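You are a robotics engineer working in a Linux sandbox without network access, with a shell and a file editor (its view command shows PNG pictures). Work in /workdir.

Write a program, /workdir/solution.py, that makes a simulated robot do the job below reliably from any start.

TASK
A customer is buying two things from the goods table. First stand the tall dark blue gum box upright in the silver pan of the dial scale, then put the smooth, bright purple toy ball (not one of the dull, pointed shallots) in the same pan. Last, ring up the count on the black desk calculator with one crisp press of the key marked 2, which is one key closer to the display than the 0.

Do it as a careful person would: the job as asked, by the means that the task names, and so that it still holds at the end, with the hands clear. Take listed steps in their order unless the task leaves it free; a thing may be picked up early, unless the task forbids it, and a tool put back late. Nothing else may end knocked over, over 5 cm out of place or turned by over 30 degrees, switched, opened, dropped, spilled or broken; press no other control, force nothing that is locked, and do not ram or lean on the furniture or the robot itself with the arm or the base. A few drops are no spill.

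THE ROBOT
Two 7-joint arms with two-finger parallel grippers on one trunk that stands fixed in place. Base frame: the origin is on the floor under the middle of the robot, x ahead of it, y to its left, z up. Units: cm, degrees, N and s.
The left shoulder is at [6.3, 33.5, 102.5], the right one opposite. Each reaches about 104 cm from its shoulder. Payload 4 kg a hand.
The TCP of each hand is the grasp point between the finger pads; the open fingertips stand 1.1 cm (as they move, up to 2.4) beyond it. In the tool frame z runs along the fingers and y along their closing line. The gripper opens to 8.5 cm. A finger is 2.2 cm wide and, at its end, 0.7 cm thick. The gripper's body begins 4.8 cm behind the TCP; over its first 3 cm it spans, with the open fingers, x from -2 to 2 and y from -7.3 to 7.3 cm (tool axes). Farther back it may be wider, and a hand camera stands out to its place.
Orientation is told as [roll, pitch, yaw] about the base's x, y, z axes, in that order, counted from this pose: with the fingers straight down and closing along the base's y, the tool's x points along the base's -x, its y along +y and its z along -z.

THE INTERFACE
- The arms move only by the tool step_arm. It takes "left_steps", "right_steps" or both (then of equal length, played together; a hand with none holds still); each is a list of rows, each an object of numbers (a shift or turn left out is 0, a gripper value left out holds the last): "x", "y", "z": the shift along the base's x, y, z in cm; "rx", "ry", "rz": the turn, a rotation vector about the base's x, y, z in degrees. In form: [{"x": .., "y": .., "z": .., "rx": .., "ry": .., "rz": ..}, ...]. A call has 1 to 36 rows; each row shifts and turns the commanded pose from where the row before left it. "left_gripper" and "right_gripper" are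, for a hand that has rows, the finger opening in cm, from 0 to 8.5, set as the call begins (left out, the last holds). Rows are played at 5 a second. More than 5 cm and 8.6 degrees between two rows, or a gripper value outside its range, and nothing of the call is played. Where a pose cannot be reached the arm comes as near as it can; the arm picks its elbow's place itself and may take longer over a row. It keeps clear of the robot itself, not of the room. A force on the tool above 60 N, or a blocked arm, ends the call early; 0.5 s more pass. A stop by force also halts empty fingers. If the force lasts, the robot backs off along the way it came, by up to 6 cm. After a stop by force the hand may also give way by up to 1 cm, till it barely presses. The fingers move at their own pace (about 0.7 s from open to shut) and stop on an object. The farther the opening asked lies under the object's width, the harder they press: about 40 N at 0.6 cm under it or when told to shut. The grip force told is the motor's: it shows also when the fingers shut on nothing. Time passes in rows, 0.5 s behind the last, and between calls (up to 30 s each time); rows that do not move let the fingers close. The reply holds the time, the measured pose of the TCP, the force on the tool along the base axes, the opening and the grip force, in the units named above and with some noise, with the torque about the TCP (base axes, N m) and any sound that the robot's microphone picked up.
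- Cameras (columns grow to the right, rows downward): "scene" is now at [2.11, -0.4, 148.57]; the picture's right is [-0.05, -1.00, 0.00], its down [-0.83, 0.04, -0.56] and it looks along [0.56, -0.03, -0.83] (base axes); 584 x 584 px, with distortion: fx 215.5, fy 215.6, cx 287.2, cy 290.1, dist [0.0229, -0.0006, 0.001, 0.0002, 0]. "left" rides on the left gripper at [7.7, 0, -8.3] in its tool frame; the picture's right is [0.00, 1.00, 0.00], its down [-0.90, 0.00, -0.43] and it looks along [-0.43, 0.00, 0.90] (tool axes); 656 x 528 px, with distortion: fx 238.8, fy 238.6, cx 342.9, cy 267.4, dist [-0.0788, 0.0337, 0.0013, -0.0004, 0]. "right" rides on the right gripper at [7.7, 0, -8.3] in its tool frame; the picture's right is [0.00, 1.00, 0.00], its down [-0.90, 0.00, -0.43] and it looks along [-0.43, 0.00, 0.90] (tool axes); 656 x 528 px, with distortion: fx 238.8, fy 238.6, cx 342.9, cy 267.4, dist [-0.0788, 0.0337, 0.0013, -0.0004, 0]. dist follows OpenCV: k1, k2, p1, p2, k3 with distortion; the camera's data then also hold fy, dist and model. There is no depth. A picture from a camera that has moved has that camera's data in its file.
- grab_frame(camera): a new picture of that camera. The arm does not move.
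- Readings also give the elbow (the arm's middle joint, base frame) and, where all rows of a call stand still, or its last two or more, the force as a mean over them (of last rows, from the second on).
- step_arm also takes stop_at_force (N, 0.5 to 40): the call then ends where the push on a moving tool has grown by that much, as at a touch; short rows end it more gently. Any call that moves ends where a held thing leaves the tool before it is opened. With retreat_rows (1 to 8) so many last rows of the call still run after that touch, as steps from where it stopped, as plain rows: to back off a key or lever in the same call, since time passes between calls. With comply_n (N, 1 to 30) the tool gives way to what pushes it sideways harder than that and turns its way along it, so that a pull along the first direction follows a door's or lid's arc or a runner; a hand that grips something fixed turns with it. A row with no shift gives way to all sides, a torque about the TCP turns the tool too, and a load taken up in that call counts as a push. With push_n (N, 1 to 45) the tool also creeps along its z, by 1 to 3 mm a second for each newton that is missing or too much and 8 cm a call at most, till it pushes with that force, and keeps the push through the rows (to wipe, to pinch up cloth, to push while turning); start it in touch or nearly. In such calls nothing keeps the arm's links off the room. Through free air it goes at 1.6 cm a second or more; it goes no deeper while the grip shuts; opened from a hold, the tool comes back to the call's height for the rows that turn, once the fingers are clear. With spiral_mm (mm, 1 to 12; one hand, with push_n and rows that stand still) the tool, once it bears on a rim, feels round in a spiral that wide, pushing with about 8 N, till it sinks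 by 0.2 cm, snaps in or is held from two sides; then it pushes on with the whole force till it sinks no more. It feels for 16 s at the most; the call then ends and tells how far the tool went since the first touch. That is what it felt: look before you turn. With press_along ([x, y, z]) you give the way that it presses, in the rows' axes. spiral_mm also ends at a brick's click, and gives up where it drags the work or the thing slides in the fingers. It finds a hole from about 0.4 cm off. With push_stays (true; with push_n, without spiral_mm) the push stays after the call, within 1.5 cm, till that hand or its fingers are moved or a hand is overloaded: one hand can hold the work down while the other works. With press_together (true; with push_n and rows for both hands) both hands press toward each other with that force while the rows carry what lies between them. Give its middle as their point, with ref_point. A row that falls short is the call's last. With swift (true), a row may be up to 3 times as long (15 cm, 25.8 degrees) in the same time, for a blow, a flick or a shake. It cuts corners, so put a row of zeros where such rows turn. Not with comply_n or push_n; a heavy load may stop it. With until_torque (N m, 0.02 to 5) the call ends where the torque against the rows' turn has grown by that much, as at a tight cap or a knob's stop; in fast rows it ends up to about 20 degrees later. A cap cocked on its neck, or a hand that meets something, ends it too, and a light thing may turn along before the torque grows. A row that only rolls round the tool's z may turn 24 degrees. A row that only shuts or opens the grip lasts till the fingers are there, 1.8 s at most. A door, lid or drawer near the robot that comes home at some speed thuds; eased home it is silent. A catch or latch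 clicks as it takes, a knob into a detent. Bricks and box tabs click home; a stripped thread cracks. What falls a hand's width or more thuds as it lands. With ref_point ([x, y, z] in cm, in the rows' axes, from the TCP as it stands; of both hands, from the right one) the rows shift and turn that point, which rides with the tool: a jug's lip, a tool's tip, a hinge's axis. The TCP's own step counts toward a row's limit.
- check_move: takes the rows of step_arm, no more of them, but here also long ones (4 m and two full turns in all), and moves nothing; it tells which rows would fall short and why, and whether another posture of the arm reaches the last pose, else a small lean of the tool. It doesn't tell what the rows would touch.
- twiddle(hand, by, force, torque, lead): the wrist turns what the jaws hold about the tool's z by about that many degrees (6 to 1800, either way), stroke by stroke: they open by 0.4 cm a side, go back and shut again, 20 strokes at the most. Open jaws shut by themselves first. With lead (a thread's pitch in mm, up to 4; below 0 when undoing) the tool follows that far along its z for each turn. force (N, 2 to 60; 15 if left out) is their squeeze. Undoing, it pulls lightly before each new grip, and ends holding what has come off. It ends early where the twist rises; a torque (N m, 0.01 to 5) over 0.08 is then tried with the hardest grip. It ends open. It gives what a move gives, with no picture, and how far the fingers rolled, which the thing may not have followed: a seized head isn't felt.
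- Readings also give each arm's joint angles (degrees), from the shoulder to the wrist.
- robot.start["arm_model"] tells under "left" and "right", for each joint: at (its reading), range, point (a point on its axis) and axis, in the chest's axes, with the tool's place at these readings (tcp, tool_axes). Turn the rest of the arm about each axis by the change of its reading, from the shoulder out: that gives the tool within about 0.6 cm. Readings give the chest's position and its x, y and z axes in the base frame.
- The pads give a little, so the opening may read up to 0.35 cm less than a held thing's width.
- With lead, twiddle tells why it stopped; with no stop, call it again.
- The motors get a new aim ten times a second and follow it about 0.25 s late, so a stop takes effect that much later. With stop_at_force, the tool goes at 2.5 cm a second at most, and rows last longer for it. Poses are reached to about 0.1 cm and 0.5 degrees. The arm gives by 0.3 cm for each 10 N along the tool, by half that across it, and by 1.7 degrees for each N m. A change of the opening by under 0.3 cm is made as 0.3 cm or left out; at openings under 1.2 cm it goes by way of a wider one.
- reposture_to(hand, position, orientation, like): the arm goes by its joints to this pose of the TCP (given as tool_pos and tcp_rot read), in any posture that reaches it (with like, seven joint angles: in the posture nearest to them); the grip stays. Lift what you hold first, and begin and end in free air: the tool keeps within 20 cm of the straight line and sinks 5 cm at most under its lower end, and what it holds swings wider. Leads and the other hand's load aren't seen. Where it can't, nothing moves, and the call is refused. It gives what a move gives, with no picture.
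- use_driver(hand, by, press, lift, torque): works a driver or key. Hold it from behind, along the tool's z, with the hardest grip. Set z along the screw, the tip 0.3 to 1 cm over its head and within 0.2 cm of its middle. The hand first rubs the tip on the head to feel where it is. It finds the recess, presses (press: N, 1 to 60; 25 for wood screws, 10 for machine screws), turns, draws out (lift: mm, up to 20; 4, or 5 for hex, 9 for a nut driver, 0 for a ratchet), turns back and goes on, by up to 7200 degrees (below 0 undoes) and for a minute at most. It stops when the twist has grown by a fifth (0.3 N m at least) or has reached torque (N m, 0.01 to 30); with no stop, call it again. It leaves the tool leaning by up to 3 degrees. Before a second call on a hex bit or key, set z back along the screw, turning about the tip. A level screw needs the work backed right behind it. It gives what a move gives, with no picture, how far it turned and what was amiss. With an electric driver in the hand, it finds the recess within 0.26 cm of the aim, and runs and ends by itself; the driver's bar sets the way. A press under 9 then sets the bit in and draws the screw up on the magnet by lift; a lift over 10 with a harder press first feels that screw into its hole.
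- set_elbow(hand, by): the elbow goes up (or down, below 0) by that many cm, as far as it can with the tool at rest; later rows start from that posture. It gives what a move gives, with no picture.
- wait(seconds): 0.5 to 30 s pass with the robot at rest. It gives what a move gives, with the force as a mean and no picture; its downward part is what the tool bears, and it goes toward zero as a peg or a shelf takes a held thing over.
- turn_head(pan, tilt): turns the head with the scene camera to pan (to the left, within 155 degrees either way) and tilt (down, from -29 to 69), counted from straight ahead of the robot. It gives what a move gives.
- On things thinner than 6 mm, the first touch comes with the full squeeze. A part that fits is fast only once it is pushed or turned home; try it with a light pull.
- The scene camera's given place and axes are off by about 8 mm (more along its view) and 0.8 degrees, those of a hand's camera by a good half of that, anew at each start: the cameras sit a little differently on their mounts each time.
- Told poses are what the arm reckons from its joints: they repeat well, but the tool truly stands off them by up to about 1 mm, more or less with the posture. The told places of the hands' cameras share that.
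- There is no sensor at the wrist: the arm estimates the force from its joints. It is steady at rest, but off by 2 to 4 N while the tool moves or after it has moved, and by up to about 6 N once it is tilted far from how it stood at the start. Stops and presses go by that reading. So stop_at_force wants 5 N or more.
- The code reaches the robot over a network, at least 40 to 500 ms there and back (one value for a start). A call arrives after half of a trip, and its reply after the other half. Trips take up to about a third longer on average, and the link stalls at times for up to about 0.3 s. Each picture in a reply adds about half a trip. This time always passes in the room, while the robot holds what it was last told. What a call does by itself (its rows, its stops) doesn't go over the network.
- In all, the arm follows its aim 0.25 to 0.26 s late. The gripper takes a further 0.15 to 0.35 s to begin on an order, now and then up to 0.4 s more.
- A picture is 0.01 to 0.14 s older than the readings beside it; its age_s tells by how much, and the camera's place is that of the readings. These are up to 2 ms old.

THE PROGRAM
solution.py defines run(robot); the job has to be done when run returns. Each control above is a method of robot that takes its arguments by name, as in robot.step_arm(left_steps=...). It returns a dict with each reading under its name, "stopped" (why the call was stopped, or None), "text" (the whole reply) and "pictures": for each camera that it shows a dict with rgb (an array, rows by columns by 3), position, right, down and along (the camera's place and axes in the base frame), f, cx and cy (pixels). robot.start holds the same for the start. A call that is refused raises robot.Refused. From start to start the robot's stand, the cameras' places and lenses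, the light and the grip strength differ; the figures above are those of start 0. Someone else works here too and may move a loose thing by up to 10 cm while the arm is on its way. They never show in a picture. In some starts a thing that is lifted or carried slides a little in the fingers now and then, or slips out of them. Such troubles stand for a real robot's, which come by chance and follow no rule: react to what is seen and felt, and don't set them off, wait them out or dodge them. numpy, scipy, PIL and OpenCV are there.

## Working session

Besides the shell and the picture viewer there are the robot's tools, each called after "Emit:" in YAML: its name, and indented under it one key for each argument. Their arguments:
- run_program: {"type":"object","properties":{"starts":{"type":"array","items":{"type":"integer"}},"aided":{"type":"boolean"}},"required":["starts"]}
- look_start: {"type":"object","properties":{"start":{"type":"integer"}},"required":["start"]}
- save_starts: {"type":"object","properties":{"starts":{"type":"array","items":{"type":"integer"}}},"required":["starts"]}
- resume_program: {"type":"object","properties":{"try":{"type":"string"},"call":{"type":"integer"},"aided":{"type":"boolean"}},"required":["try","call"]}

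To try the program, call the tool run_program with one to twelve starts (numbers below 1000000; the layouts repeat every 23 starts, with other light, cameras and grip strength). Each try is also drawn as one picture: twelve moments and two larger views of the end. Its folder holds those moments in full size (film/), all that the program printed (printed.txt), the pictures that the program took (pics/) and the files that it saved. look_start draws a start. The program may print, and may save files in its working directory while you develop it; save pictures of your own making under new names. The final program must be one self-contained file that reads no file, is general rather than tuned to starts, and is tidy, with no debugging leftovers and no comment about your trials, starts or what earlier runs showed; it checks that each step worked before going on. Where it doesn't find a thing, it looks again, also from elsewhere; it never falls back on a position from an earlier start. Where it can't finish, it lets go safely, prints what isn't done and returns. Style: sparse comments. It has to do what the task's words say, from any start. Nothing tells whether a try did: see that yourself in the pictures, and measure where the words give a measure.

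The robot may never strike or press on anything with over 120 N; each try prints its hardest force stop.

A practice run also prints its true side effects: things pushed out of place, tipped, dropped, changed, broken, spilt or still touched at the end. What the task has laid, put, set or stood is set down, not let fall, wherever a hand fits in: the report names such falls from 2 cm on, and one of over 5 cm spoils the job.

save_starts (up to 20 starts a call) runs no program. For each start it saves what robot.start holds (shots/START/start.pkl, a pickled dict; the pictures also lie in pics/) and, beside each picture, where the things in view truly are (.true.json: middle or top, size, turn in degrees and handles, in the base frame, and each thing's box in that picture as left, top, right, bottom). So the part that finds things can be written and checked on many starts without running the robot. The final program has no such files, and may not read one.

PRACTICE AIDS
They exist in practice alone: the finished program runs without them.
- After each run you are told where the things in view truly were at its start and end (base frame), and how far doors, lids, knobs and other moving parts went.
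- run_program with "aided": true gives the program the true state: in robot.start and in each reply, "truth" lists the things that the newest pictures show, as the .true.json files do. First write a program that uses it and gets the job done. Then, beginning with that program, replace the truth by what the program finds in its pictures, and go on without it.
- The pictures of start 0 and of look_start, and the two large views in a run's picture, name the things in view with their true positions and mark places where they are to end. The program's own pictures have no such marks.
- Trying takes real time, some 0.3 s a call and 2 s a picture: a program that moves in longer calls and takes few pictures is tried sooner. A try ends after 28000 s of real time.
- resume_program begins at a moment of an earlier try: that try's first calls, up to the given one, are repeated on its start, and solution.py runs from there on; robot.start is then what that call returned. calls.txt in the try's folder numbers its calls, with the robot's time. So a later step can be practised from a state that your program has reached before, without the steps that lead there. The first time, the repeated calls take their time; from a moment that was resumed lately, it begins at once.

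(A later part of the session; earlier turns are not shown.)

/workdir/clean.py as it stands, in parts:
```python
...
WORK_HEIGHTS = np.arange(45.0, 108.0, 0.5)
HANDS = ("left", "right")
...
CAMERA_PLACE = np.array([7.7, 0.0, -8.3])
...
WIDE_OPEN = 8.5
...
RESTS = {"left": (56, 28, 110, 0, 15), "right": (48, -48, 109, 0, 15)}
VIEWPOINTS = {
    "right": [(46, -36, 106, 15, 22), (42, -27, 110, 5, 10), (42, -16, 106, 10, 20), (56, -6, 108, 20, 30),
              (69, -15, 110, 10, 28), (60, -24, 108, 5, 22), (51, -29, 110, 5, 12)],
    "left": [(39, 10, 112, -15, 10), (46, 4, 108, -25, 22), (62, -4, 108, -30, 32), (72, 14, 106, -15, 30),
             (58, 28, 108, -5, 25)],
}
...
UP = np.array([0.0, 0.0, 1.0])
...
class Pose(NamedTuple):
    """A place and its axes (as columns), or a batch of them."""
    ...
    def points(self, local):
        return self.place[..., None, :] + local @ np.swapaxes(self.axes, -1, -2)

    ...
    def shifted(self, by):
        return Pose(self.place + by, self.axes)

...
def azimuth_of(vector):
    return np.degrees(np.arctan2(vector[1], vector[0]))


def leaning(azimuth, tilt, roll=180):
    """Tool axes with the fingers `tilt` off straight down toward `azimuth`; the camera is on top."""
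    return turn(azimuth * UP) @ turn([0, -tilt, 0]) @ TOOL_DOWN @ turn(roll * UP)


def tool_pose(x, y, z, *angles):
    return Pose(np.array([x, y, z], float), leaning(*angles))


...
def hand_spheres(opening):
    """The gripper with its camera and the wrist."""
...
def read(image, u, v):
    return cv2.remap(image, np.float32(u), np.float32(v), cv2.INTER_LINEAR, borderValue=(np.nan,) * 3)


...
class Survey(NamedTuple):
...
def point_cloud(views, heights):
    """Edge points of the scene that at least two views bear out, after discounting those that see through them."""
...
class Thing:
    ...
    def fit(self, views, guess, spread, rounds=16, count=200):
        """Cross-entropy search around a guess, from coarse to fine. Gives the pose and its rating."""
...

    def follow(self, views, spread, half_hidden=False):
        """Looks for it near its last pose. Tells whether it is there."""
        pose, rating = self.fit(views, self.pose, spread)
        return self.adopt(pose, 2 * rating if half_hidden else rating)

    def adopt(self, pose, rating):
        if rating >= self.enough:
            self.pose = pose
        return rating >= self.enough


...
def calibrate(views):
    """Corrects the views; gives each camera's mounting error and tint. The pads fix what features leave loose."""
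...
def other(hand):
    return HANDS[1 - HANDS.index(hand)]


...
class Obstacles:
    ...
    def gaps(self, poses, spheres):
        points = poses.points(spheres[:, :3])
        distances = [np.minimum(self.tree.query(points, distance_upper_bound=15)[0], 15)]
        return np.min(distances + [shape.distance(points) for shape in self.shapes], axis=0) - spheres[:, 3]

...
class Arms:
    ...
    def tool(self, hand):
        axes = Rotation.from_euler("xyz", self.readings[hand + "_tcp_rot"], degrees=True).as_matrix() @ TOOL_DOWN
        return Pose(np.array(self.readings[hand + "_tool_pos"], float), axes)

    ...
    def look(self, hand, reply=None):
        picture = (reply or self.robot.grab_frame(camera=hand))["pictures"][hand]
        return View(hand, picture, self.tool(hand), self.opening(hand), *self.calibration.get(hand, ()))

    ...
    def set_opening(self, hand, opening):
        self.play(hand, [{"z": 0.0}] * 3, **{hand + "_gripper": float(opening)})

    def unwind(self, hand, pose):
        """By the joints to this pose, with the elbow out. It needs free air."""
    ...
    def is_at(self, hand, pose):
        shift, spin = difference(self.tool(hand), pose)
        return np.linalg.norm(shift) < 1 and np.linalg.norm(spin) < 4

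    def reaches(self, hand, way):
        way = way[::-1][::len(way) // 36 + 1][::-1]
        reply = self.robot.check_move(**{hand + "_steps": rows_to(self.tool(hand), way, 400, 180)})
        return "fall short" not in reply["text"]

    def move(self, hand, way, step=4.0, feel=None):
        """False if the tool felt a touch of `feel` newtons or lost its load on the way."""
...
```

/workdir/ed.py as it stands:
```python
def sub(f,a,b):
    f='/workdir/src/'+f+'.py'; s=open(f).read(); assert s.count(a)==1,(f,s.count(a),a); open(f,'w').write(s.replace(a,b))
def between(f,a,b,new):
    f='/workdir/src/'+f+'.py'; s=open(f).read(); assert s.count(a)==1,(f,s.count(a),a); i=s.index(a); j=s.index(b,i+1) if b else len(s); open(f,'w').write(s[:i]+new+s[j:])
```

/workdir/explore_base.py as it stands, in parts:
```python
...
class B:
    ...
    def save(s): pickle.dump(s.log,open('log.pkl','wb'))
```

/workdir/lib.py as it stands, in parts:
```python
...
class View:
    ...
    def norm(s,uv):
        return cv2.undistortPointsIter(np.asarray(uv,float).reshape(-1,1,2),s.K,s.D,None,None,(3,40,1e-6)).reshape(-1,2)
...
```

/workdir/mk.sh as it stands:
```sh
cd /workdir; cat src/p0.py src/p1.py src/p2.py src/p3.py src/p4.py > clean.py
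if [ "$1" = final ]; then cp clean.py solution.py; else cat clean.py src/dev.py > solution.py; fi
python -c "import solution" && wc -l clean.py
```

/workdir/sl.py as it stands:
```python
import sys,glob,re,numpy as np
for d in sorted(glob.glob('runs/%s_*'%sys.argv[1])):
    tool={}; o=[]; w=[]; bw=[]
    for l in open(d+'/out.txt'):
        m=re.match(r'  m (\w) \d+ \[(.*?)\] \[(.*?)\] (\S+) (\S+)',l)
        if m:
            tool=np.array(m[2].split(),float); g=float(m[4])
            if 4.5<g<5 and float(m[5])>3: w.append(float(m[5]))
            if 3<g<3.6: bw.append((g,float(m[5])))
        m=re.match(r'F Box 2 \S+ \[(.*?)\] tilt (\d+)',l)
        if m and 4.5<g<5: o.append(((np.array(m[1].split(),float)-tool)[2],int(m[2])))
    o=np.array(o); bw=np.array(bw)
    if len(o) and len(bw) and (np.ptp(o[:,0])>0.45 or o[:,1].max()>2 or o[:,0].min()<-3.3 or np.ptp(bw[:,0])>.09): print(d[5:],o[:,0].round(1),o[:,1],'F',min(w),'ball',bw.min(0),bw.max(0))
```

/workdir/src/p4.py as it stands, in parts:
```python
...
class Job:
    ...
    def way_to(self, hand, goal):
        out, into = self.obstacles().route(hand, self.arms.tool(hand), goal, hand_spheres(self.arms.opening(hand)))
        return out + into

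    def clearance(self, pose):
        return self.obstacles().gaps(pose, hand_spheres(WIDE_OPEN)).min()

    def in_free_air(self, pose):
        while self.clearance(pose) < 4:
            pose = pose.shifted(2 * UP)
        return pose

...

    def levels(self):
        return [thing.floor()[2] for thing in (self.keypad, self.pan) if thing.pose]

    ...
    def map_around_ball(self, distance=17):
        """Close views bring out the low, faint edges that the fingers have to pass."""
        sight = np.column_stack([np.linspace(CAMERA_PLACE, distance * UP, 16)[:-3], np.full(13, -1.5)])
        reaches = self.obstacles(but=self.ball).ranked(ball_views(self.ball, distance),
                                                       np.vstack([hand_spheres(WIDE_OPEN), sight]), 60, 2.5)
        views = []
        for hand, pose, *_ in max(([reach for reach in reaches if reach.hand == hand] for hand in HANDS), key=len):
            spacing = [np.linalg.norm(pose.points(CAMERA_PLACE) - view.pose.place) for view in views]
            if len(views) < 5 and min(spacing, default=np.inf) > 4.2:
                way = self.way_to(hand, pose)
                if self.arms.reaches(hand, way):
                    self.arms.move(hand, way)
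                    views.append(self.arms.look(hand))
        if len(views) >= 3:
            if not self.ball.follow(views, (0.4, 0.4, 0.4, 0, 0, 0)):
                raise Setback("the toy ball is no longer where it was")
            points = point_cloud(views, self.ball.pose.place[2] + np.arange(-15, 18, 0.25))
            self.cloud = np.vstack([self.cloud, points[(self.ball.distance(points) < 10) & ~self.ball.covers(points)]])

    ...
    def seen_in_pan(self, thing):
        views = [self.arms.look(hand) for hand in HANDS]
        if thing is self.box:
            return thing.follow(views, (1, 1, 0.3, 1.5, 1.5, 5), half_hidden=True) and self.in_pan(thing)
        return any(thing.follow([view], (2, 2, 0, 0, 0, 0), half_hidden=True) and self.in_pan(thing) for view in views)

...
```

Emit:
run_program:
  starts: [107,300,301,302,303,304]

```text
start 107: the program ran to its end; ended at 208 s after 117 calls; force stops 0; side effects: none; picture: runs/031_start107/film.png
truly, at the start (base frame, cm): mint gum box middle [76.5, 6.5, 69.7], turned -124.0 degrees; scale pan middle [69.9, -12.5, 89.7], turned -126.0 degrees; toy ball middle [53.8, -10.3, 63.2], turned -128.0 degrees; calculator two key middle [76.6, 27.4, 63.4], slid to -0.0 (shut 0.0, open 0.2); price card middle [69.9, -12.5, 87.4], its own corners [[69.0, -7.2, 87.3], [65.6, -15.6, 87.3], [70.8, -17.7, 87.3], [74.2, -9.3, 87.3]], 100% lying open
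truly, at the end (base frame, cm): mint gum box middle [70.3, -12.0, 95.6], turned -123.0 degrees; scale pan middle [69.9, -12.5, 89.6], turned -126.0 degrees; toy ball middle [66.2, -17.5, 89.0], turned -152.0 degrees; calculator two key middle [76.5, 27.5, 63.4], slid to -0.0 (shut 0.0, open 0.2)
truly, parts that move: calculator two key slides from 0 (shut) to 2 (open) mm: -0 at the start, -0 to -0 on the way, -0 at the end; scale needle turns from -60 (shut) to 420 (open) degrees: -0.1 at the start, -0.1 to 16.8 on the way, 11 at the end; ribbed bucket handle turns from 0 (shut) to 120 (open) degrees: -0 at the start, -0 to -0 on the way, -0 at the end; calculator plus key slides from 0 (shut) to 2 (open) mm: -0 at the start, -0 to -0 on the way, -0 at the end; calculator equals key slides from 0 (shut) to 2 (open) mm: -0 at the start, -0 to -0 on the way, -0 at the end; scale platform slides from -2 (shut) to 16 (open) mm: -0 at the start, -0 to -0 on the way, -0 at the end; zero screw turns from -90 (shut) to 90 (open) degrees: -0 at the start, -0 to -0 on the way, -0 at the end; salt heap slides from -77 (shut) to 6 (open) mm: -0.1 at the start, -0.1 to -0.1 on the way, -0.1 at the end

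start 300: the program ran to its end; ended at 384 s after 195 calls; force stops 0; side effects: none; picture: runs/031_start300/film.png
truly, at the start (base frame, cm): mint gum box middle [79.9, -3.7, 69.7], turned -131.0 degrees; scale pan middle [71.1, -21.8, 89.7], turned -133.0 degrees; toy ball middle [55.4, -17.7, 63.2], turned -135.0 degrees; calculator two key middle [82.3, 17.1, 63.4], slid to -0.0 (shut 0.0, open 0.2); price card middle [71.1, -21.8, 87.4], its own corners [[70.8, -16.5, 87.3], [66.5, -24.4, 87.3], [71.4, -27.1, 87.3], [75.7, -19.2, 87.3]], 100% lying open
truly, at the end (base frame, cm): mint gum box middle [71.6, -21.3, 95.6], turned -130.0 degrees; scale pan middle [71.1, -21.8, 89.6], turned -133.0 degrees; toy ball middle [66.9, -26.1, 89.0], turned 124.0 degrees; calculator two key middle [82.4, 17.0, 63.4], slid to -0.0 (shut 0.0, open 0.2); price card middle [71.1, -21.8, 87.3], its own corners [[70.8, -16.5, 87.3], [66.5, -24.4, 87.3], [71.4, -27.1, 87.3], [75.7, -19.2, 87.3]], 100% lying open
truly, parts that move: calculator two key slides from 0 (shut) to 2 (open) mm: -0 at the start, -0 to -0 on the way, -0 at the end; scale needle turns from -60 (shut) to 420 (open) degrees: -0.1 at the start, -0.1 to 15.8 on the way, 11 at the end; calculator clear key slides from 0 (shut) to 2 (open) mm: -0 at the start, -0 to -0 on the way, -0 at the end; calculator zero key slides from 0 (shut) to 2 (open) mm: -0 at the start, -0 to -0 on the way, -0 at the end; calculator one key slides from 0 (shut) to 2 (open) mm: -0 at the start, -0 to -0 on the way, -0 at the end; calculator equals key slides from 0 (shut) to 2 (open) mm: -0 at the start, -0 to -0 on the way, -0 at the end; calculator plus key slides from 0 (shut) to 2 (open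) mm: -0 at the start, -0 to -0 on the way, -0 at the end; scale platform slides from -2 (shut) to 16 (open) mm: -0 at the start, -0 to -0 on the way, -0 at the end

start 301: the program ran to its end; ended at 287 s after 121 calls; force stops 0; side effects: none; picture: runs/031_start301/film.png
truly, at the start (base frame, cm): mint gum box middle [82.3, -2.1, 69.7], turned -133.0 degrees; scale pan middle [72.9, -19.8, 89.7], turned -135.0 degrees; toy ball middle [57.4, -15.2, 63.2], turned -137.0 degrees; calculator two key middle [85.5, 18.6, 63.4], slid to -0.0 (shut 0.0, open 0.2); price card middle [72.9, -19.8, 87.4], its own corners [[72.8, -14.5, 87.3], [68.2, -22.3, 87.3], [73.0, -25.1, 87.3], [77.7, -17.4, 87.3]], 100% lying open
truly, at the end (base frame, cm): mint gum box middle [73.4, -19.4, 95.6], turned -130.0 degrees; scale pan middle [72.9, -19.8, 89.6], turned -135.0 degrees; toy ball middle [68.6, -24.3, 89.0], turned -139.0 degrees; calculator two key middle [85.6, 18.6, 63.4], slid to -0.0 (shut 0.0, open 0.2); price card middle [73.0, -19.7, 87.3], its own corners [[72.9, -14.4, 87.3], [68.3, -22.2, 87.3], [73.1, -25.0, 87.3], [77.7, -17.3, 87.3]], 100% lying open
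truly, parts that move: calculator two key slides from 0 (shut) to 2 (open) mm: -0 at the start, -0 to -0 on the way, -0 at the end; scale needle turns from -60 (shut) to 420 (open) degrees: -0.1 at the start, -0.1 to 17.4 on the way, 11 at the end; calculator clear key slides from 0 (shut) to 2 (open) mm: -0 at the start, -0 to -0 on the way, -0 at the end; calculator zero key slides from 0 (shut) to 2 (open) mm: -0 at the start, -0 to -0 on the way, -0 at the end; calculator plus key slides from 0 (shut) to 2 (open) mm: -0 at the start, -0 to -0 on the way, -0 at the end; scale platform slides from -2 (shut) to 16 (open) mm: -0 at the start, -0 to -0 on the way, -0 at the end; calculator equals key slides from 0 (shut) to 2 (open) mm: -0 at the start, -0 to -0 on the way, -0 at the end; zero screw turns from -90 (shut) to 90 (open) degrees: -0 at the start, -0 to -0 on the way, -0 at the end

start 302: the program ran to its end; ended at 269 s after 168 calls; force stops 0; side effects: none; picture: runs/031_start302/film.png
truly, at the start (base frame, cm): mint gum box middle [82.3, 5.5, 69.7], turned -125.0 degrees; scale pan middle [75.5, -13.4, 89.7], turned -127.0 degrees; toy ball middle [59.5, -11.1, 63.2], turned -129.0 degrees; calculator two key middle [82.5, 26.5, 63.4], slid to -0.0 (shut 0.0, open 0.2)
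truly, at the end (base frame, cm): mint gum box middle [75.8, -12.8, 95.6], turned -125.0 degrees; scale pan middle [75.6, -13.4, 89.6], turned -127.0 degrees; toy ball middle [72.5, -16.8, 89.0], turned -143.0 degrees; calculator two key middle [82.6, 26.5, 63.4], slid to -0.0 (shut 0.0, open 0.2)
truly, parts that move: calculator two key slides from 0 (shut) to 2 (open) mm: -0 at the start, -0 to -0 on the way, -0 at the end; scale needle turns from -60 (shut) to 420 (open) degrees: -0.1 at the start, -0.1 to 15.9 on the way, 11.1 at the end; calculator plus key slides from 0 (shut) to 2 (open) mm: -0 at the start, -0 to -0 on the way, -0 at the end; calculator equals key slides from 0 (shut) to 2 (open) mm: -0 at the start, -0 to -0 on the way, -0 at the end; scale platform slides from -2 (shut) to 16 (open) mm: -0 at the start, -0 to -0 on the way, -0 at the end; calculator zero key slides from 0 (shut) to 2 (open) mm: -0 at the start, -0 to -0 on the way, -0 at the end; zero screw turns from -90 (shut) to 90 (open) degrees: -0 at the start, -0 to -0 on the way, -0 at the end; salt heap slides from -77 (shut) to 6 (open) mm: -0.1 at the start, -0.1 to -0.1 on the way, -0.1 at the end

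start 303: the program ran to its end; ended at 218 s after 118 calls; force stops 0; side effects: none; picture: runs/031_start303/film.png
truly, at the start (base frame, cm): mint gum box middle [79.8, 2.5, 69.7], turned -127.0 degrees; scale pan middle [72.2, -16.1, 89.7], turned -129.0 degrees; toy ball middle [56.3, -13.1, 63.2], turned -131.0 degrees; calculator two key middle [80.9, 23.4, 63.4], slid to -0.0 (shut 0.0, open 0.2)
truly, at the end (base frame, cm): mint gum box middle [72.7, -15.5, 95.6], turned -127.0 degrees; scale pan middle [72.2, -16.1, 89.6], turned -129.0 degrees; toy ball middle [68.6, -20.7, 89.0], turned -159.0 degrees; calculator two key middle [80.9, 23.4, 63.4], slid to -0.0 (shut 0.0, open 0.2)
truly, parts that move: calculator two key slides from 0 (shut) to 2 (open) mm: -0 at the start, -0 to -0 on the way, -0 at the end; scale needle turns from -60 (shut) to 420 (open) degrees: -0.1 at the start, -0.1 to 17.8 on the way, 11 at the end; calculator zero key slides from 0 (shut) to 2 (open) mm: -0 at the start, -0 to -0 on the way, -0 at the end; calculator clear key slides from 0 (shut) to 2 (open) mm: -0 at the start, -0 to -0 on the way, -0 at the end; calculator plus key slides from 0 (shut) to 2 (open) mm: -0 at the start, -0 to -0 on the way, -0 at the end; calculator equals key slides from 0 (shut) to 2 (open) mm: -0 at the start, -0 to -0 on the way, -0 at the end; scale platform slides from -2 (shut) to 16 (open) mm: -0 at the start, -0 to -0 on the way, -0 at the end; zero screw turns from -90 (shut) to 90 (open) degrees: -0 at the start, -0 to -0 on the way, -0 at the end

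start 304: the program ran to its end; ended at 282 s after 123 calls; force stops 0; side effects: none; picture: runs/031_start304/film.png
truly, at the start (base frame, cm): mint gum box middle [80.5, 0.8, 69.7], turned -129.0 degrees; scale pan middle [72.4, -17.6, 89.7], turned -131.0 degrees; toy ball middle [56.6, -14.2, 63.2], turned -133.0 degrees; calculator two key middle [82.2, 21.6, 63.4], slid to -0.0 (shut 0.0, open 0.2)
truly, at the end (base frame, cm): mint gum box middle [72.9, -17.2, 95.6], turned -127.0 degrees; scale pan middle [72.4, -17.6, 89.6], turned -131.0 degrees; toy ball middle [69.0, -22.4, 89.0], turned -129.0 degrees; calculator two key middle [82.3, 21.6, 63.4], slid to -0.0 (shut 0.0, open 0.2); price card middle [72.5, -17.7, 87.3], its own corners [[72.0, -12.4, 87.3], [68.0, -20.4, 87.3], [73.0, -22.9, 87.3], [77.0, -14.9, 87.3]], 100% lying open
truly, parts that move: calculator two key slides from 0 (shut) to 2 (open) mm: -0 at the start, -0 to -0 on the way, -0 at the end; scale needle turns from -60 (shut) to 420 (open) degrees: -0.1 at the start, -0.1 to 17.2 on the way, 11 at the end; calculator clear key slides from 0 (shut) to 2 (open) mm: -0 at the start, -0 to -0 on the way, -0 at the end; calculator zero key slides from 0 (shut) to 2 (open) mm: -0 at the start, -0 to -0 on the way, -0 at the end; calculator equals key slides from 0 (shut) to 2 (open) mm: -0 at the start, -0 to -0 on the way, -0 at the end; calculator plus key slides from 0 (shut) to 2 (open) mm: -0 at the start, -0 to -0 on the way, -0 at the end; scale platform slides from -2 (shut) to 16 (open) mm: -0 at the start, -0 to -0 on the way, -0 at the end; zero screw turns from -90 (shut) to 90 (open) degrees: -0 at the start, -0 to -0 on the way, -0 at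 the end
```

```bash
cd /workdir && export OMP_NUM_THREADS=1 OPENBLAS_NUM_THREADS=1 && python sm.py 031 all 2>&1 | sed 's/<U [a-z]* \[[^]]*\] None>/U/g'; python sl.py 031; for s in 300 302; do grep -n -B8 -A6 "^S the gum\|^S the toy\|^S the fing\|^S no hand" runs/031_start$s/out.txt | cut -c1-190; done
```

```text
start107 LOC A:Key.72 A:Box.92 A:Bal.67 [l z72.7 a-33 t56 g0.37] [l z98.4 a-33 t56 g0.00] Box.94 Box.95 Box.47 Box.46 Box.45 Box.57 Box.56 Box.57 Box.63 Box.63 Box.63 Pan.57 Pan.57 Box.66 Box.66 Box.66 stop Box.86 [r z79.4 a26 t20 g3.14] Bal.72 [r z64.5 a62 t44 g-0.35] [r z90.3 a50 t36 g0.00] Bal.72 Bal.73 Pan.55 Pan.55 stop Bal.35 Box.68 [l z66.2 a-5 t36 g2.75] Key.99 Key.99 D0 click Key.99 D2
start300 LOC A:Key.87 A:Box.95 A:Bal.67 [l z72.5 a-41 t62 g0.62] [l z98.4 a-41 t62 g0.00] Box.88 Box.90 Box.37 Box.43 Box.43 Box.63 Box.65 Box.65 Box.65 Box.65 Box.65 Pan.57 Pan.48 Box.71 Box.71 Box.71 stop Box.90 [r z79.5 a18 t20 g3.18] Bal.72 [r z64.5 a54 t36 g-0.13] [r z90.3 a50 t36 g0.00] Bal.74 Bal.74 Bal.74 <S the right arm did not reach its pose> stop LOC <S the right arm did not reach its pose> U U [r z79. a-5 t20 g2.69] Bal.62 [r z64. a55 t44 g-0.55] [r z90.1 a42 t36 g0.00] Bal.62 Bal.64 Bal.63 Pan.56 Pan.56 stop Bal.45 Box.82 [l z66.3 a-12 t36 g2.79] Key.99 Key.99 D0 click Key.99 D2
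start301 LOC A:Key.74 A:Box.89 A:Bal.68 [l z72.7 a-40 t56 g0.21] [l z98.4 a-40 t56 g0.00] Box.92 Box.94 Box.49 Box.49 Box.47 Box.75 Box.75 Box.75 Box.74 Box.74 Box.74 Pan.57 Pan.57 Box.78 Box.78 Box.78 stop Box.96 [r z79.4 a20 t20 g3.20] Bal.73 [r z64.5 a56 t32 g-0.29] [r z90.3 a44 t36 g0.00] Bal.74 Bal.72 Bal.73 Pan.48 Pan.48 stop Bal.43 <S the right arm did not reach its pose> U Box.80 [l z66.3 a-11 t32 g2.76] Key.99 Key.99 D0 click Key.99 D2
start302 LOC A:Key.81 A:Box.85 A:Bal.66 U U [l z72.6 a-34 t68 g-0.44] [l z98.3 a-34 t68 g0.00] Box.47 A:Box.47 <S the gum box is no longer where it was> LOC <S the right arm did not reach its pose> U U [l z75.6 a-35 t56 g0.69] [l z101.5 a-35 t56 g0.00] Box.99 Box.99 Box.46 Box.43 Box.45 Box.61 Box.62 Box.63 Box.63 Box.63 Box.63 Pan.50 Pan.49 Box.62 Box.61 Box.53 stop Box.83 [r z79.8 a23 t20 g3.39] Bal.68 [r z64.5 a63 t28 g-0.36] [r z90.4 a48 t36 g0.00] Bal.67 Bal.68 Bal.67 Pan.52 Pan.52 stop Bal.32 Box.61 [l z66.4 a-5 t28 g1.49] Key.99 Key.99 D0 click Key.99 D2
start303 LOC A:Key.69 A:Box.91 A:Bal.61 [l z72.5 a-37 t56 g0.40] [l z98.3 a-37 t56 g0.00] Box.99 Box.99 Box.47 Box.48 Box.48 Box.77 Box.77 Box.75 Box.79 Box.79 Box.79 Pan.53 Pan.52 Box.78 Box.78 Box.78 stop Box.97 [r z79.6 a22 t20 g3.22] Bal.68 [r z64.6 a58 t36 g-0.03] [r z90.2 a47 t36 g0.00] Bal.69 Bal.69 Pan.54 Pan.54 stop Bal.42 U Box.82 [l z66.4 a-8 t36 g2.84] Key.99 Key.99 D0 click Key.99 D2
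start304 LOC A:Key.83 A:Box.90 A:Bal.69 U [l z72.6 a-38 t56 g0.20] [l z98.4 a-38 t56 g0.00] Box.96 Box.99 Box.45 Box.45 Box.45 Box.72 Box.72 Box.70 Box.69 Box.69 Box.69 Pan.55 Pan.56 Box.74 Box.74 Box.74 stop Box.94 [r z79.4 a21 t20 g3.17] Bal.72 [r z64.4 a49 t44 g-0.18] [r z90.3 a53 t36 g0.00] Bal.73 Bal.75 Bal.74 Pan.49 Pan.49 stop Bal.36 U Box.72 [l z66.3 a-9 t36 g2.44] Key.99 Key.99 D0 click Key.99 D2
031_start107 [-2.7 -2.8 -2.8 -3.2 -3.3 -3.3 -3.1 -3.1 -3.1 -3.  -3.  -3. ] [4. 4. 3. 3. 5. 5. 2. 1. 1. 0. 0. 0.] F 17.1 ball [ 3.36 16.9 ] [ 3.36 17.8 ]
031_start300 [-3.1 -2.9 -2.9 -2.9 -2.8 -2.8 -2.8 -2.8 -2.8 -2.8 -2.8 -2.8] [7. 3. 3. 4. 0. 0. 0. 0. 0. 0. 0. 0.] F 14.9 ball [ 3.36 18.6 ] [ 3.36 20.8 ]
031_start301 [-2.8 -2.8 -2.7 -2.8 -2.8 -2.8 -2.6 -2.6 -2.6 -2.8 -2.8 -2.8] [3. 3. 2. 1. 1. 1. 1. 1. 1. 0. 1. 1.] F 13.5 ball [ 3.36 17.5 ] [ 3.36 18.6 ]
031_start302 [-6.  -6.  -6.  -6.4 -6.4 -6.4 -6.3 -6.3 -6.3 -6.1 -6.2 -9.8] [1. 1. 1. 4. 4. 4. 1. 1. 0. 2. 1. 1.] F 18.3 ball [ 3.36 17.7 ] [ 3.36 18.3 ]
031_start303 [-3.1 -3.  -3.  -2.8 -2.8 -2.8 -2.8 -2.8 -2.8 -2.9 -2.9 -2.9] [4. 2. 2. 1. 1. 1. 0. 0. 0. 0. 0. 0.] F 15.1 ball [ 3.34 17.3 ] [ 3.34 18.3 ]
27-  m r 10 [ 48.1 -48.1 109. ] [-64  25 -11  97 -54  83 124] 8.52 0.0 t 74.5 
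28-U right [-87  33 -49  96 -39  70 110] None
29-R 54 8 ('left', '[79.8 7.3 72.6]', 'az -34 tilt 68', '[-0.8 0.6 8.5]', 'gap -0.44')
30-R 9 3 ('left', '[ 73.5 -11.3 98.3]', 'az -34 tilt 68', '[0. 0. 4.]', 'gap 0.00')
31-  m l 3 [ 56. 28. 110.] [-66  38 -63  97 -34  52  97] 7.04 0.1 t 79.0 
32-  m l 13 [79.  7.8 81. ] [-26  98 -80  92 -16 -34 106] 7.04 0.0 t 82.5 
33-F Box 1 0.47 [82.1 5.6 69.8] tilt 0
34-A Box 0.47 [82.1 5.6 69.8]
35:S the gum box is no longer where it was
36-  m l 13 [ 56.  28. 110.1] [-65  36 -62  97 -36  52  98] 7.04 0.1 t 86.4 
37-LOCATE ['scale pan', 'gum box']
38-  m r 3 [ 48. -48. 109.] [-87  33 -49  96 -39  70 110] 8.52 0.0 t 87.7 
39-  m r 8 [ 44. -41. 107.] [-74   0 -50 106 -17  57  46] 8.52 0.1 t 90.2 
40-  m r 3 [ 40. -32.1 111. ] [-72  -6 -64  97  -8  75  14] 8.52 0.0 t 91.7 
41-  m r 3 [ 40. -20.9 107. ] [-63 -18 -63 109 -22  60  16] 8.52 0.1 t 93.1 
```

View /workdir/v/d.png

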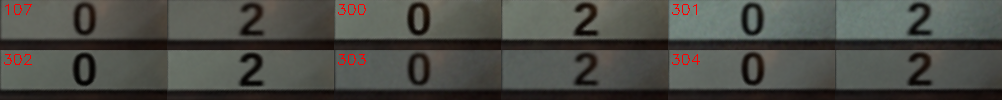

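```bash
cd /workdir && grep -n -m1 -B26 -A14 "^S the right" runs/031_start300/out.txt | cut -c1-330; grep -h -B1 "^S the .* did not reach" runs/03[01]*/out.txt | grep "^  m" | sed 's/hand out of reach, approached as far as the arm can//; s/(1 is at the shoulder)//g' | cut -c1-170; python - <<'E'
import glob
from PIL import Image
W=Image.new('RGB',(656*2,528))
fs=sorted(glob.glob(f'runs/031_start302/pics/*_left.png'))
W.paste(Image.open(fs[7]).convert('RGB'),(0,0));W.paste(Image.open(fs[13]).convert('RGB'),(656,0))
W.save('v/a.png')
E
```

```text
55-  m l 3 [ 69.1 -19.1 98.1] [ 15  54 -46  82 -52 -25  80] 6.99 0.1 t 125.1 
56-  m l 5 [ 65. -15.7 100.9] [ 10  47 -49  92 -50 -28  76] 6.99 0.2 t 127.0 
57-F Box 2 0.90 [ 71.7 -21.3 95.3] tilt 0
58-  m l 13 [ 55.9 28.1 110. ] [-64  47 -70  90 -19  58  89] 6.99 0.1 t 131.7 
59-R 130 45 ('right', '[ 49.6 -19.6 79.5]', 'az 18 tilt 20', '[0. 0. 4.]', 'gap 3.18')
60-  m r 11 [ 49.7 -19.6 79.5] [ 18  33   2 124 -40   3  41] 8.53 0.2 t 135.8 
61-  m r 5 [ 50. -24.6 78.3] [-33  46 -37 123  -6   1  69] 8.53 0.0 t 138.3 
62-  m r 10 [ 47.1 -15.1 78.1] [ 18  44 -30 124 -85 -46  34] 8.53 0.0 t 141.8 
63-  m r 33 [ 48.8 -26.7 76.5] [-63  98 -89 128 -74 -56 167] 8.53 0.1 t 151.3 
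64-  m r 36 [ 40.8 -12.1 92.3] [ -86  -26 -130  125 -139  -25   76] 8.53 0.1 t 160.7 
65-  m r 11 [ 44.7 -14.4 76.6] [ -94  -60 -124  130 -138   12   64] 8.53 0.0 t 163.6 
66-F Ball 5 0.72 [ 55.2 -17.8 63.3] tilt 0
67-R 2960 16 ('right', '[ 54.9 -18.2 64.5]', 'az 54 tilt 36', '[-1.1 -1.5 5.7]', 'gap -0.13')
68-R 1995 3 ('right', '[ 67.8 -25.8 90.3]', 'az 50 tilt 36', '[0. 0. 4.]', 'gap 0.00')
69-  m r 3 [ 44.7 -14.4 76.6] [ -94  -60 -124  130 -138   12   64] 4.33 0.1 t 177.2 
70-  m r 36 [ 50.5 -25.1 84.8] [-57  84 -98 123 -90 -58 164] 4.33 0.1 t 186.5 
71-  m r 6 [ 52. -22.4 76.4] [-52  93 -88 123 -74 -56 159] 4.33 0.0 t 188.4 
72-F Ball 1 0.74 [ 55.2 -17.8 63.3] tilt 0
73-  m r 5 [ 53.9 -19.7 70.2] [-47 100 -82 118 -64 -54 157] 4.33 0.2 t 190.6 
74-F Ball 1 0.74 [ 55.2 -17.8 63.3] tilt 0
75-F Ball 2 0.74 [ 55.2 -17.8 63.3] tilt 0
76-  m r 13 [ 54.9 -18.2 64.4] [-43  99 -70 114 -55 -43 149] 4.33 0.1 t 194.5 
77-  m r 3 [ 54.9 -18.2 64.4] [-43  99 -70 114 -55 -43 149] 3.36 19.7 t 196.4 
78-  m r 5 [ 53. -21.  70.5] [-48  91 -73 120 -63 -43 150] 3.36 20.0 t 198.7 
79-  m r 16 [ 48.9 -28.  93. ] [ -65   69 -102  120 -110  -53  175] 3.36 20.8 t 203.1 
80-  m r 15 [ 61. -28. 100.7] [ -35   92 -139   93  -87 -104  175] 3.36 19.6 t 205.8  right hand out of reach, approached as far as the arm can: row 8 (row 8: joint 7 at its end (1 is at the shoulder); short by 0.7 cm and 0.0 degrees)
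81:S the right arm did not reach its pose
82-  m r 25 [ 55. -18.3 69.4] [-44  99 -80 116 -62 -52 154] 3.36 18.7 t 212.4 
83-  m r 7 [ 55. -18.3 66.4] [-44 100 -74 115 -58 -47 152] 3.36 18.6 t 214.6 
84-  m r 2 [ 54.9 -18.1 65.5] [-44 100 -73 114 -57 -46 152] 3.36 19.7 t 215.7 
85-  m r 27 [ 55. -18.1 65. ] [-43  99 -71 114 -56 -43 150] 3.36 19.0 t 217.8 stopped in row 7 (right hand): the force on the tool changed by as much as 
86-  m r 3 [ 54.9 -18.2 65.1] [-43  98 -71 114 -56 -43 150] 4.28 0.0 t 219.4 
87-  m r 18 [ 47.9 -48. 109. ] [-85  30 -43  99 -44  70 114] 4.28 0.1 t 225.5 
88-LOCATE ['scale pan', 'toy ball']
89-  m r 3 [ 47.9 -48. 109. ] [-85  30 -43  99 -44  70 114] 8.53 0.1 t 227.6 
90-  m r 7 [ 44. -41.1 107.1] [-69   0 -45 106 -16  57  45] 8.53 0.0 t 230.5 
91-  m r 3 [ 40. -32. 111.] [-63  -5 -56  98  -6  74  12] 8.53 0.0 t 232.7 
92-  m r 3 [ 40. -20.9 107. ] [-59 -16 -62 109 -18  58  12] 8.53 0.1 t 234.9 
93-  m r 5 [ 54. -11.1 109. ] [-104  -21 -107   94  -33   52   24] 8.53 0.1 t 237.6 
94-  m r 4 [ 66.9 -20. 111. ] [-135  -33 -115   70  -42   67   26] 8.53 0.0 t 240.0 
95-  m r 4 [ 58. -29. 109.1] [-132  -24 -109   86  -35   66   31] 8.53 0.0 t 242.4 
  m r 10 [ 48.3 -43.9 109.6] [-175  -38  -90   99  -73  117  125] 8.5 0.1 t 132.1  right : row 8 (row 8: joint 1, 6 at its end ; short by 1.4 cm and 6.0 degrees)
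  m r 9 [ 53. -41.7 105.6] [-175  -46  -94  103  -84  117  133] 4.32 0.2 t 250.9  right : row 7 (row 7: joint 1, 6 at its end ; short by 0.7 cm and 1.0 degrees)
  m l 13 [ 59.  14.9 107.7] [ -30   97 -144  102  -88  -84  175] 6.99 0.0 t 132.2  left : row 10 (row 10: joint 7 at its end ; short by 2.5 cm and 2.0 degrees)
  m r 8 [ 52.7 -43.3 105.2] [-175  -47  -91  106   93 -117  -47] 4.37 0.1 t 228.6  right : row 6 (row 6: joint 1, 6 at its end ; short by 0.6 cm and 1.0 degrees)
  m r 15 [ 61. -28. 100.7] [ -35   92 -139   93  -87 -104  175] 3.36 19.6 t 205.8  right : row 8 (row 8: joint 7 at its end ; short by 0.7 cm and 0.0 degrees)
  m r 9 [ 48.3 -44.7 109.5] [-175  -32  -95  104  -72  107  123] 8.53 0.2 t 248.1  right : row 7 (row 7: joint 1 at its end ; short by 0.3 cm and 1.0 degrees)
  m r 10 [ 53.3 -41.5 105.7] [-175  -45  -95  103   95 -117  -46] 4.32 0.0 t 252.2  right : row 8 (row 8: joint 1, 6 at its end ; short by 1.5 cm and 1.0 degrees)
  m r 9 [ 48.2 -44.5 109.5] [-175  -39  -88  102  -75  117  126] 8.52 0.1 t 104.0  right : row 7 (row 7: joint 1, 6 at its end ; short by 0.4 cm and 2.0 degrees)
```

View /workdir/v/a.png

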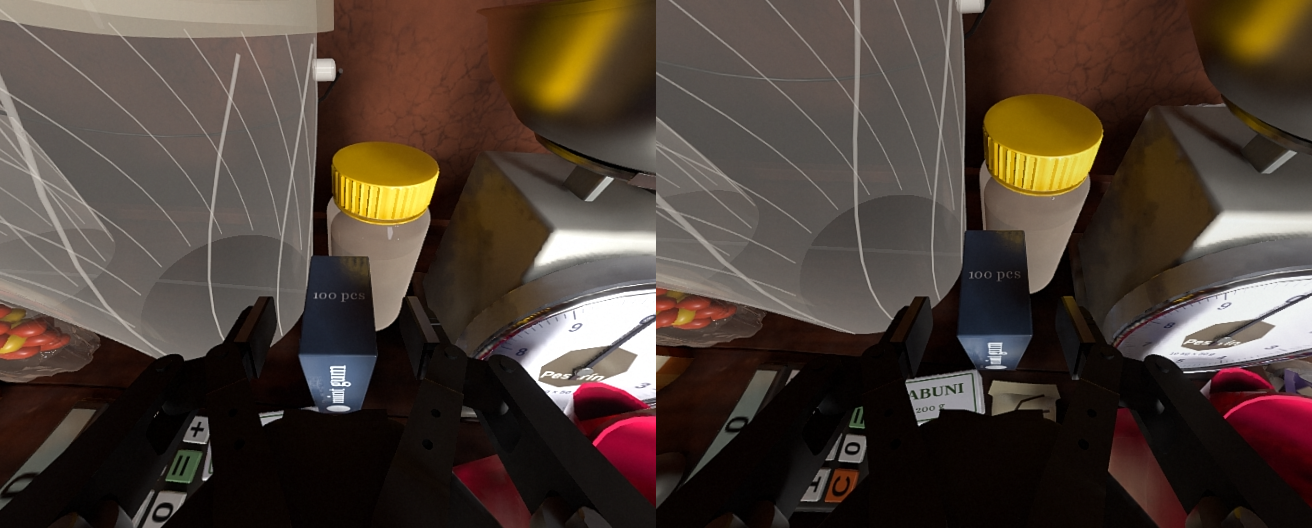

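```bash
cd /workdir && cp clean.py good_031.py && python - <<'E'
from ed import *
between('p2','    def follow(self','    def adopt(','''    def follow(self, views, spread, visible=0.75):
        """Looks for it near its last pose, where a share of it suffices. Tells whether it is there."""
        pose, rating = self.fit(views, self.pose, spread)
        return self.adopt(pose, rating / visible)

''')
s=open('src/p4.py').read().replace('half_hidden=True','visible=0.5'); open('src/p4.py','w').write(s)
between('p4','    def clearance(self','    def levels(','''    def in_free_air(self, pose, clearance=4):
        obstacles = self.obstacles()
        while obstacles.gaps(pose, hand_spheres(WIDE_OPEN)).min() < clearance:
            pose = pose.shifted(2 * UP)
        return pose

    def rest(self, hand):
        """Out of the way, with the camera on the pan once that is found."""
        pose = tool_pose(*RESTS[hand])
        if not self.pan.pose:
            self.arms.move(hand, [pose])
            return
        pose = self.in_free_air(Pose(pose.place, leaning(azimuth_of(self.pan.pose.place - pose.place), 62)))
        if not self.arms.is_at(hand, pose):
            try:
                self.arms.move(hand, self.way_to(hand, pose))
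            except Setback:
                self.arms.move(hand, self.way_to(hand, self.in_free_air(self.arms.tool(hand), 8)))
        self.arms.unwind(hand, pose)

    def look_from(self, hand, poses):
        self.rest(other(hand))
        self.arms.set_opening(hand, WIDE_OPEN)
        for pose in poses:
            way = self.way_to(hand, pose)
            if self.arms.reaches(hand, way):
                self.arms.move(hand, way)
                yield self.arms.look(hand)

    def survey(self, shift, views):
        for hand, viewpoints in VIEWPOINTS.items():
            views += self.look_from(hand, [self.in_free_air(tool_pose(*point).shifted(shift)) for point in viewpoints])
        self.arms.calibration = self.arms.calibration or calibrate(views)
        views = [view for view in views if view.pose.place[2] > WORK_HEIGHTS[-1]]
        return Survey(views, point_cloud(views, WORK_HEIGHTS))

''')
between('p4','''        views = []
        for hand, pose, *_ in max(''','        if len(views) >= 3:','''        hand, poses = max(HANDS, key=[reach.hand for reach in reaches].count), []
        for pose in (reach.pose for reach in reaches if reach.hand == hand):
            if all(np.linalg.norm(pose.points(CAMERA_PLACE) - taken.points(CAMERA_PLACE)) > 4.2 for taken in poses):
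                poses.append(pose)
        views = list(self.look_from(hand, sorted(poses[:5], key=lambda pose: azimuth_of(pose.axes[:, 2]))))
''')
E
sh mk.sh; awk 'length>120{print FILENAME": "FNR": "length}' src/p?.py; python -m pyflakes clean.py 2>&1 | head; sed -n '/^def point_cloud/,/^def sharpness/p' clean.py; cat jl.py; python jl.py 031
```

```text
1222 clean.py
src/p0.py: 142: 121
python3.13: No module named pyflakes
def point_cloud(views, heights):
    """Edge points of the scene that at least two views bear out, after discounting those that see through them."""
    def neighbours(view):
        others = [other for other in views if apart(other.pose, view.pose) > 3]
        return sorted(others, key=lambda other: apart(other.pose, view.pose))[:5]

    clouds = [edge_points(view, neighbours(view), heights) for view in views]
    points, owners = np.vstack(clouds), np.repeat(range(len(views)), [len(cloud) for cloud in clouds])
    witnesses = sum(np.isfinite(cKDTree(cloud).query(points, distance_upper_bound=0.8)[0]) for cloud in clouds)
    points, owners, witnesses = (values[witnesses >= 2] for values in (points, owners, witnesses))
    for k in np.unique(owners):
        sights = points - views[k].pose.place
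        depths = np.linalg.norm(sights, axis=1)
        angles, nearest = cKDTree(unit(sights[owners == k])).query(unit(sights))
        witnesses -= (angles < 0.005) & (depths[owners == k][nearest] > depths + 5)
    return points[witnesses >= 2]


# ---------------------------------------------------------------- things

def contrast(view, colour, edges, outward, margin):
    """How much more of the colour lies inside the edge points than outside, within a margin and a pixel or so."""
    reach = outward * (margin + 1.3 * np.linalg.norm(edges - view.pose.place, axis=-1, keepdims=True) / view.focal[0])
    steps = [view.sample(colour, edges - step) - view.sample(colour, edges + step) for step in (reach, reach / 2)]
    return np.nan_to_num((steps[0] + steps[1]) / 2)


def sharpness(view, edges, outward, margin):
import sys,glob,re,pickle,numpy as np
st=pickle.load(open('runs/025_start115/rec.pkl','rb'))[0][2]; M=st['arm_model']
R={h[0]:np.array(M[h]['range']) for h in('left','right')}
if len(sys.argv)>2: print(R['l'].tolist(),R['r'].tolist())
for d in sorted(glob.glob('runs/%s_*'%sys.argv[1])):
    best={}
    for l in open(d+'/out.txt'):
        m=re.match(r'  m (\w) \d+ \[(.*?)\] \[(.*?)\] (\S+)',l)
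        if m:
            h=m[1]; q=np.array(m[3].split(),int); g=np.minimum(q-R[h][:,0],R[h][:,1]-q); t=float(re.search(r' t (\S+)',l)[1])
            if t>8 and g.min()<best.get(h,(999,))[0]: best[h]=(int(g.min()),'j%d'%(g.argmin()+1),[int(float(x)) for x in m[2].split()],m[4])
    print(d[14:],*[f'{h}:{v}'.replace("'",'').replace(' ','') for h,v in sorted(best.items())])
107 l:(30,j2,[73,8,72],7.03) r:(8,j7,[48,-20,76],8.5)
300 l:(0,j1,[56,27,110],8.53) r:(0,j7,[48,-28,93],3.36)
301 l:(23,j7,[78,1,81],7.05) r:(0,j1,[53,-41,105],4.32)
302 l:(1,j1,[56,27,110],8.52) r:(0,j1,[48,-44,109],8.52)
303 l:(35,j2,[77,4,72],7.03) r:(11,j6,[48,-48,108],4.33)
304 l:(38,j2,[77,3,72],7.04) r:(17,j4,[47,-13,78],8.53)
```

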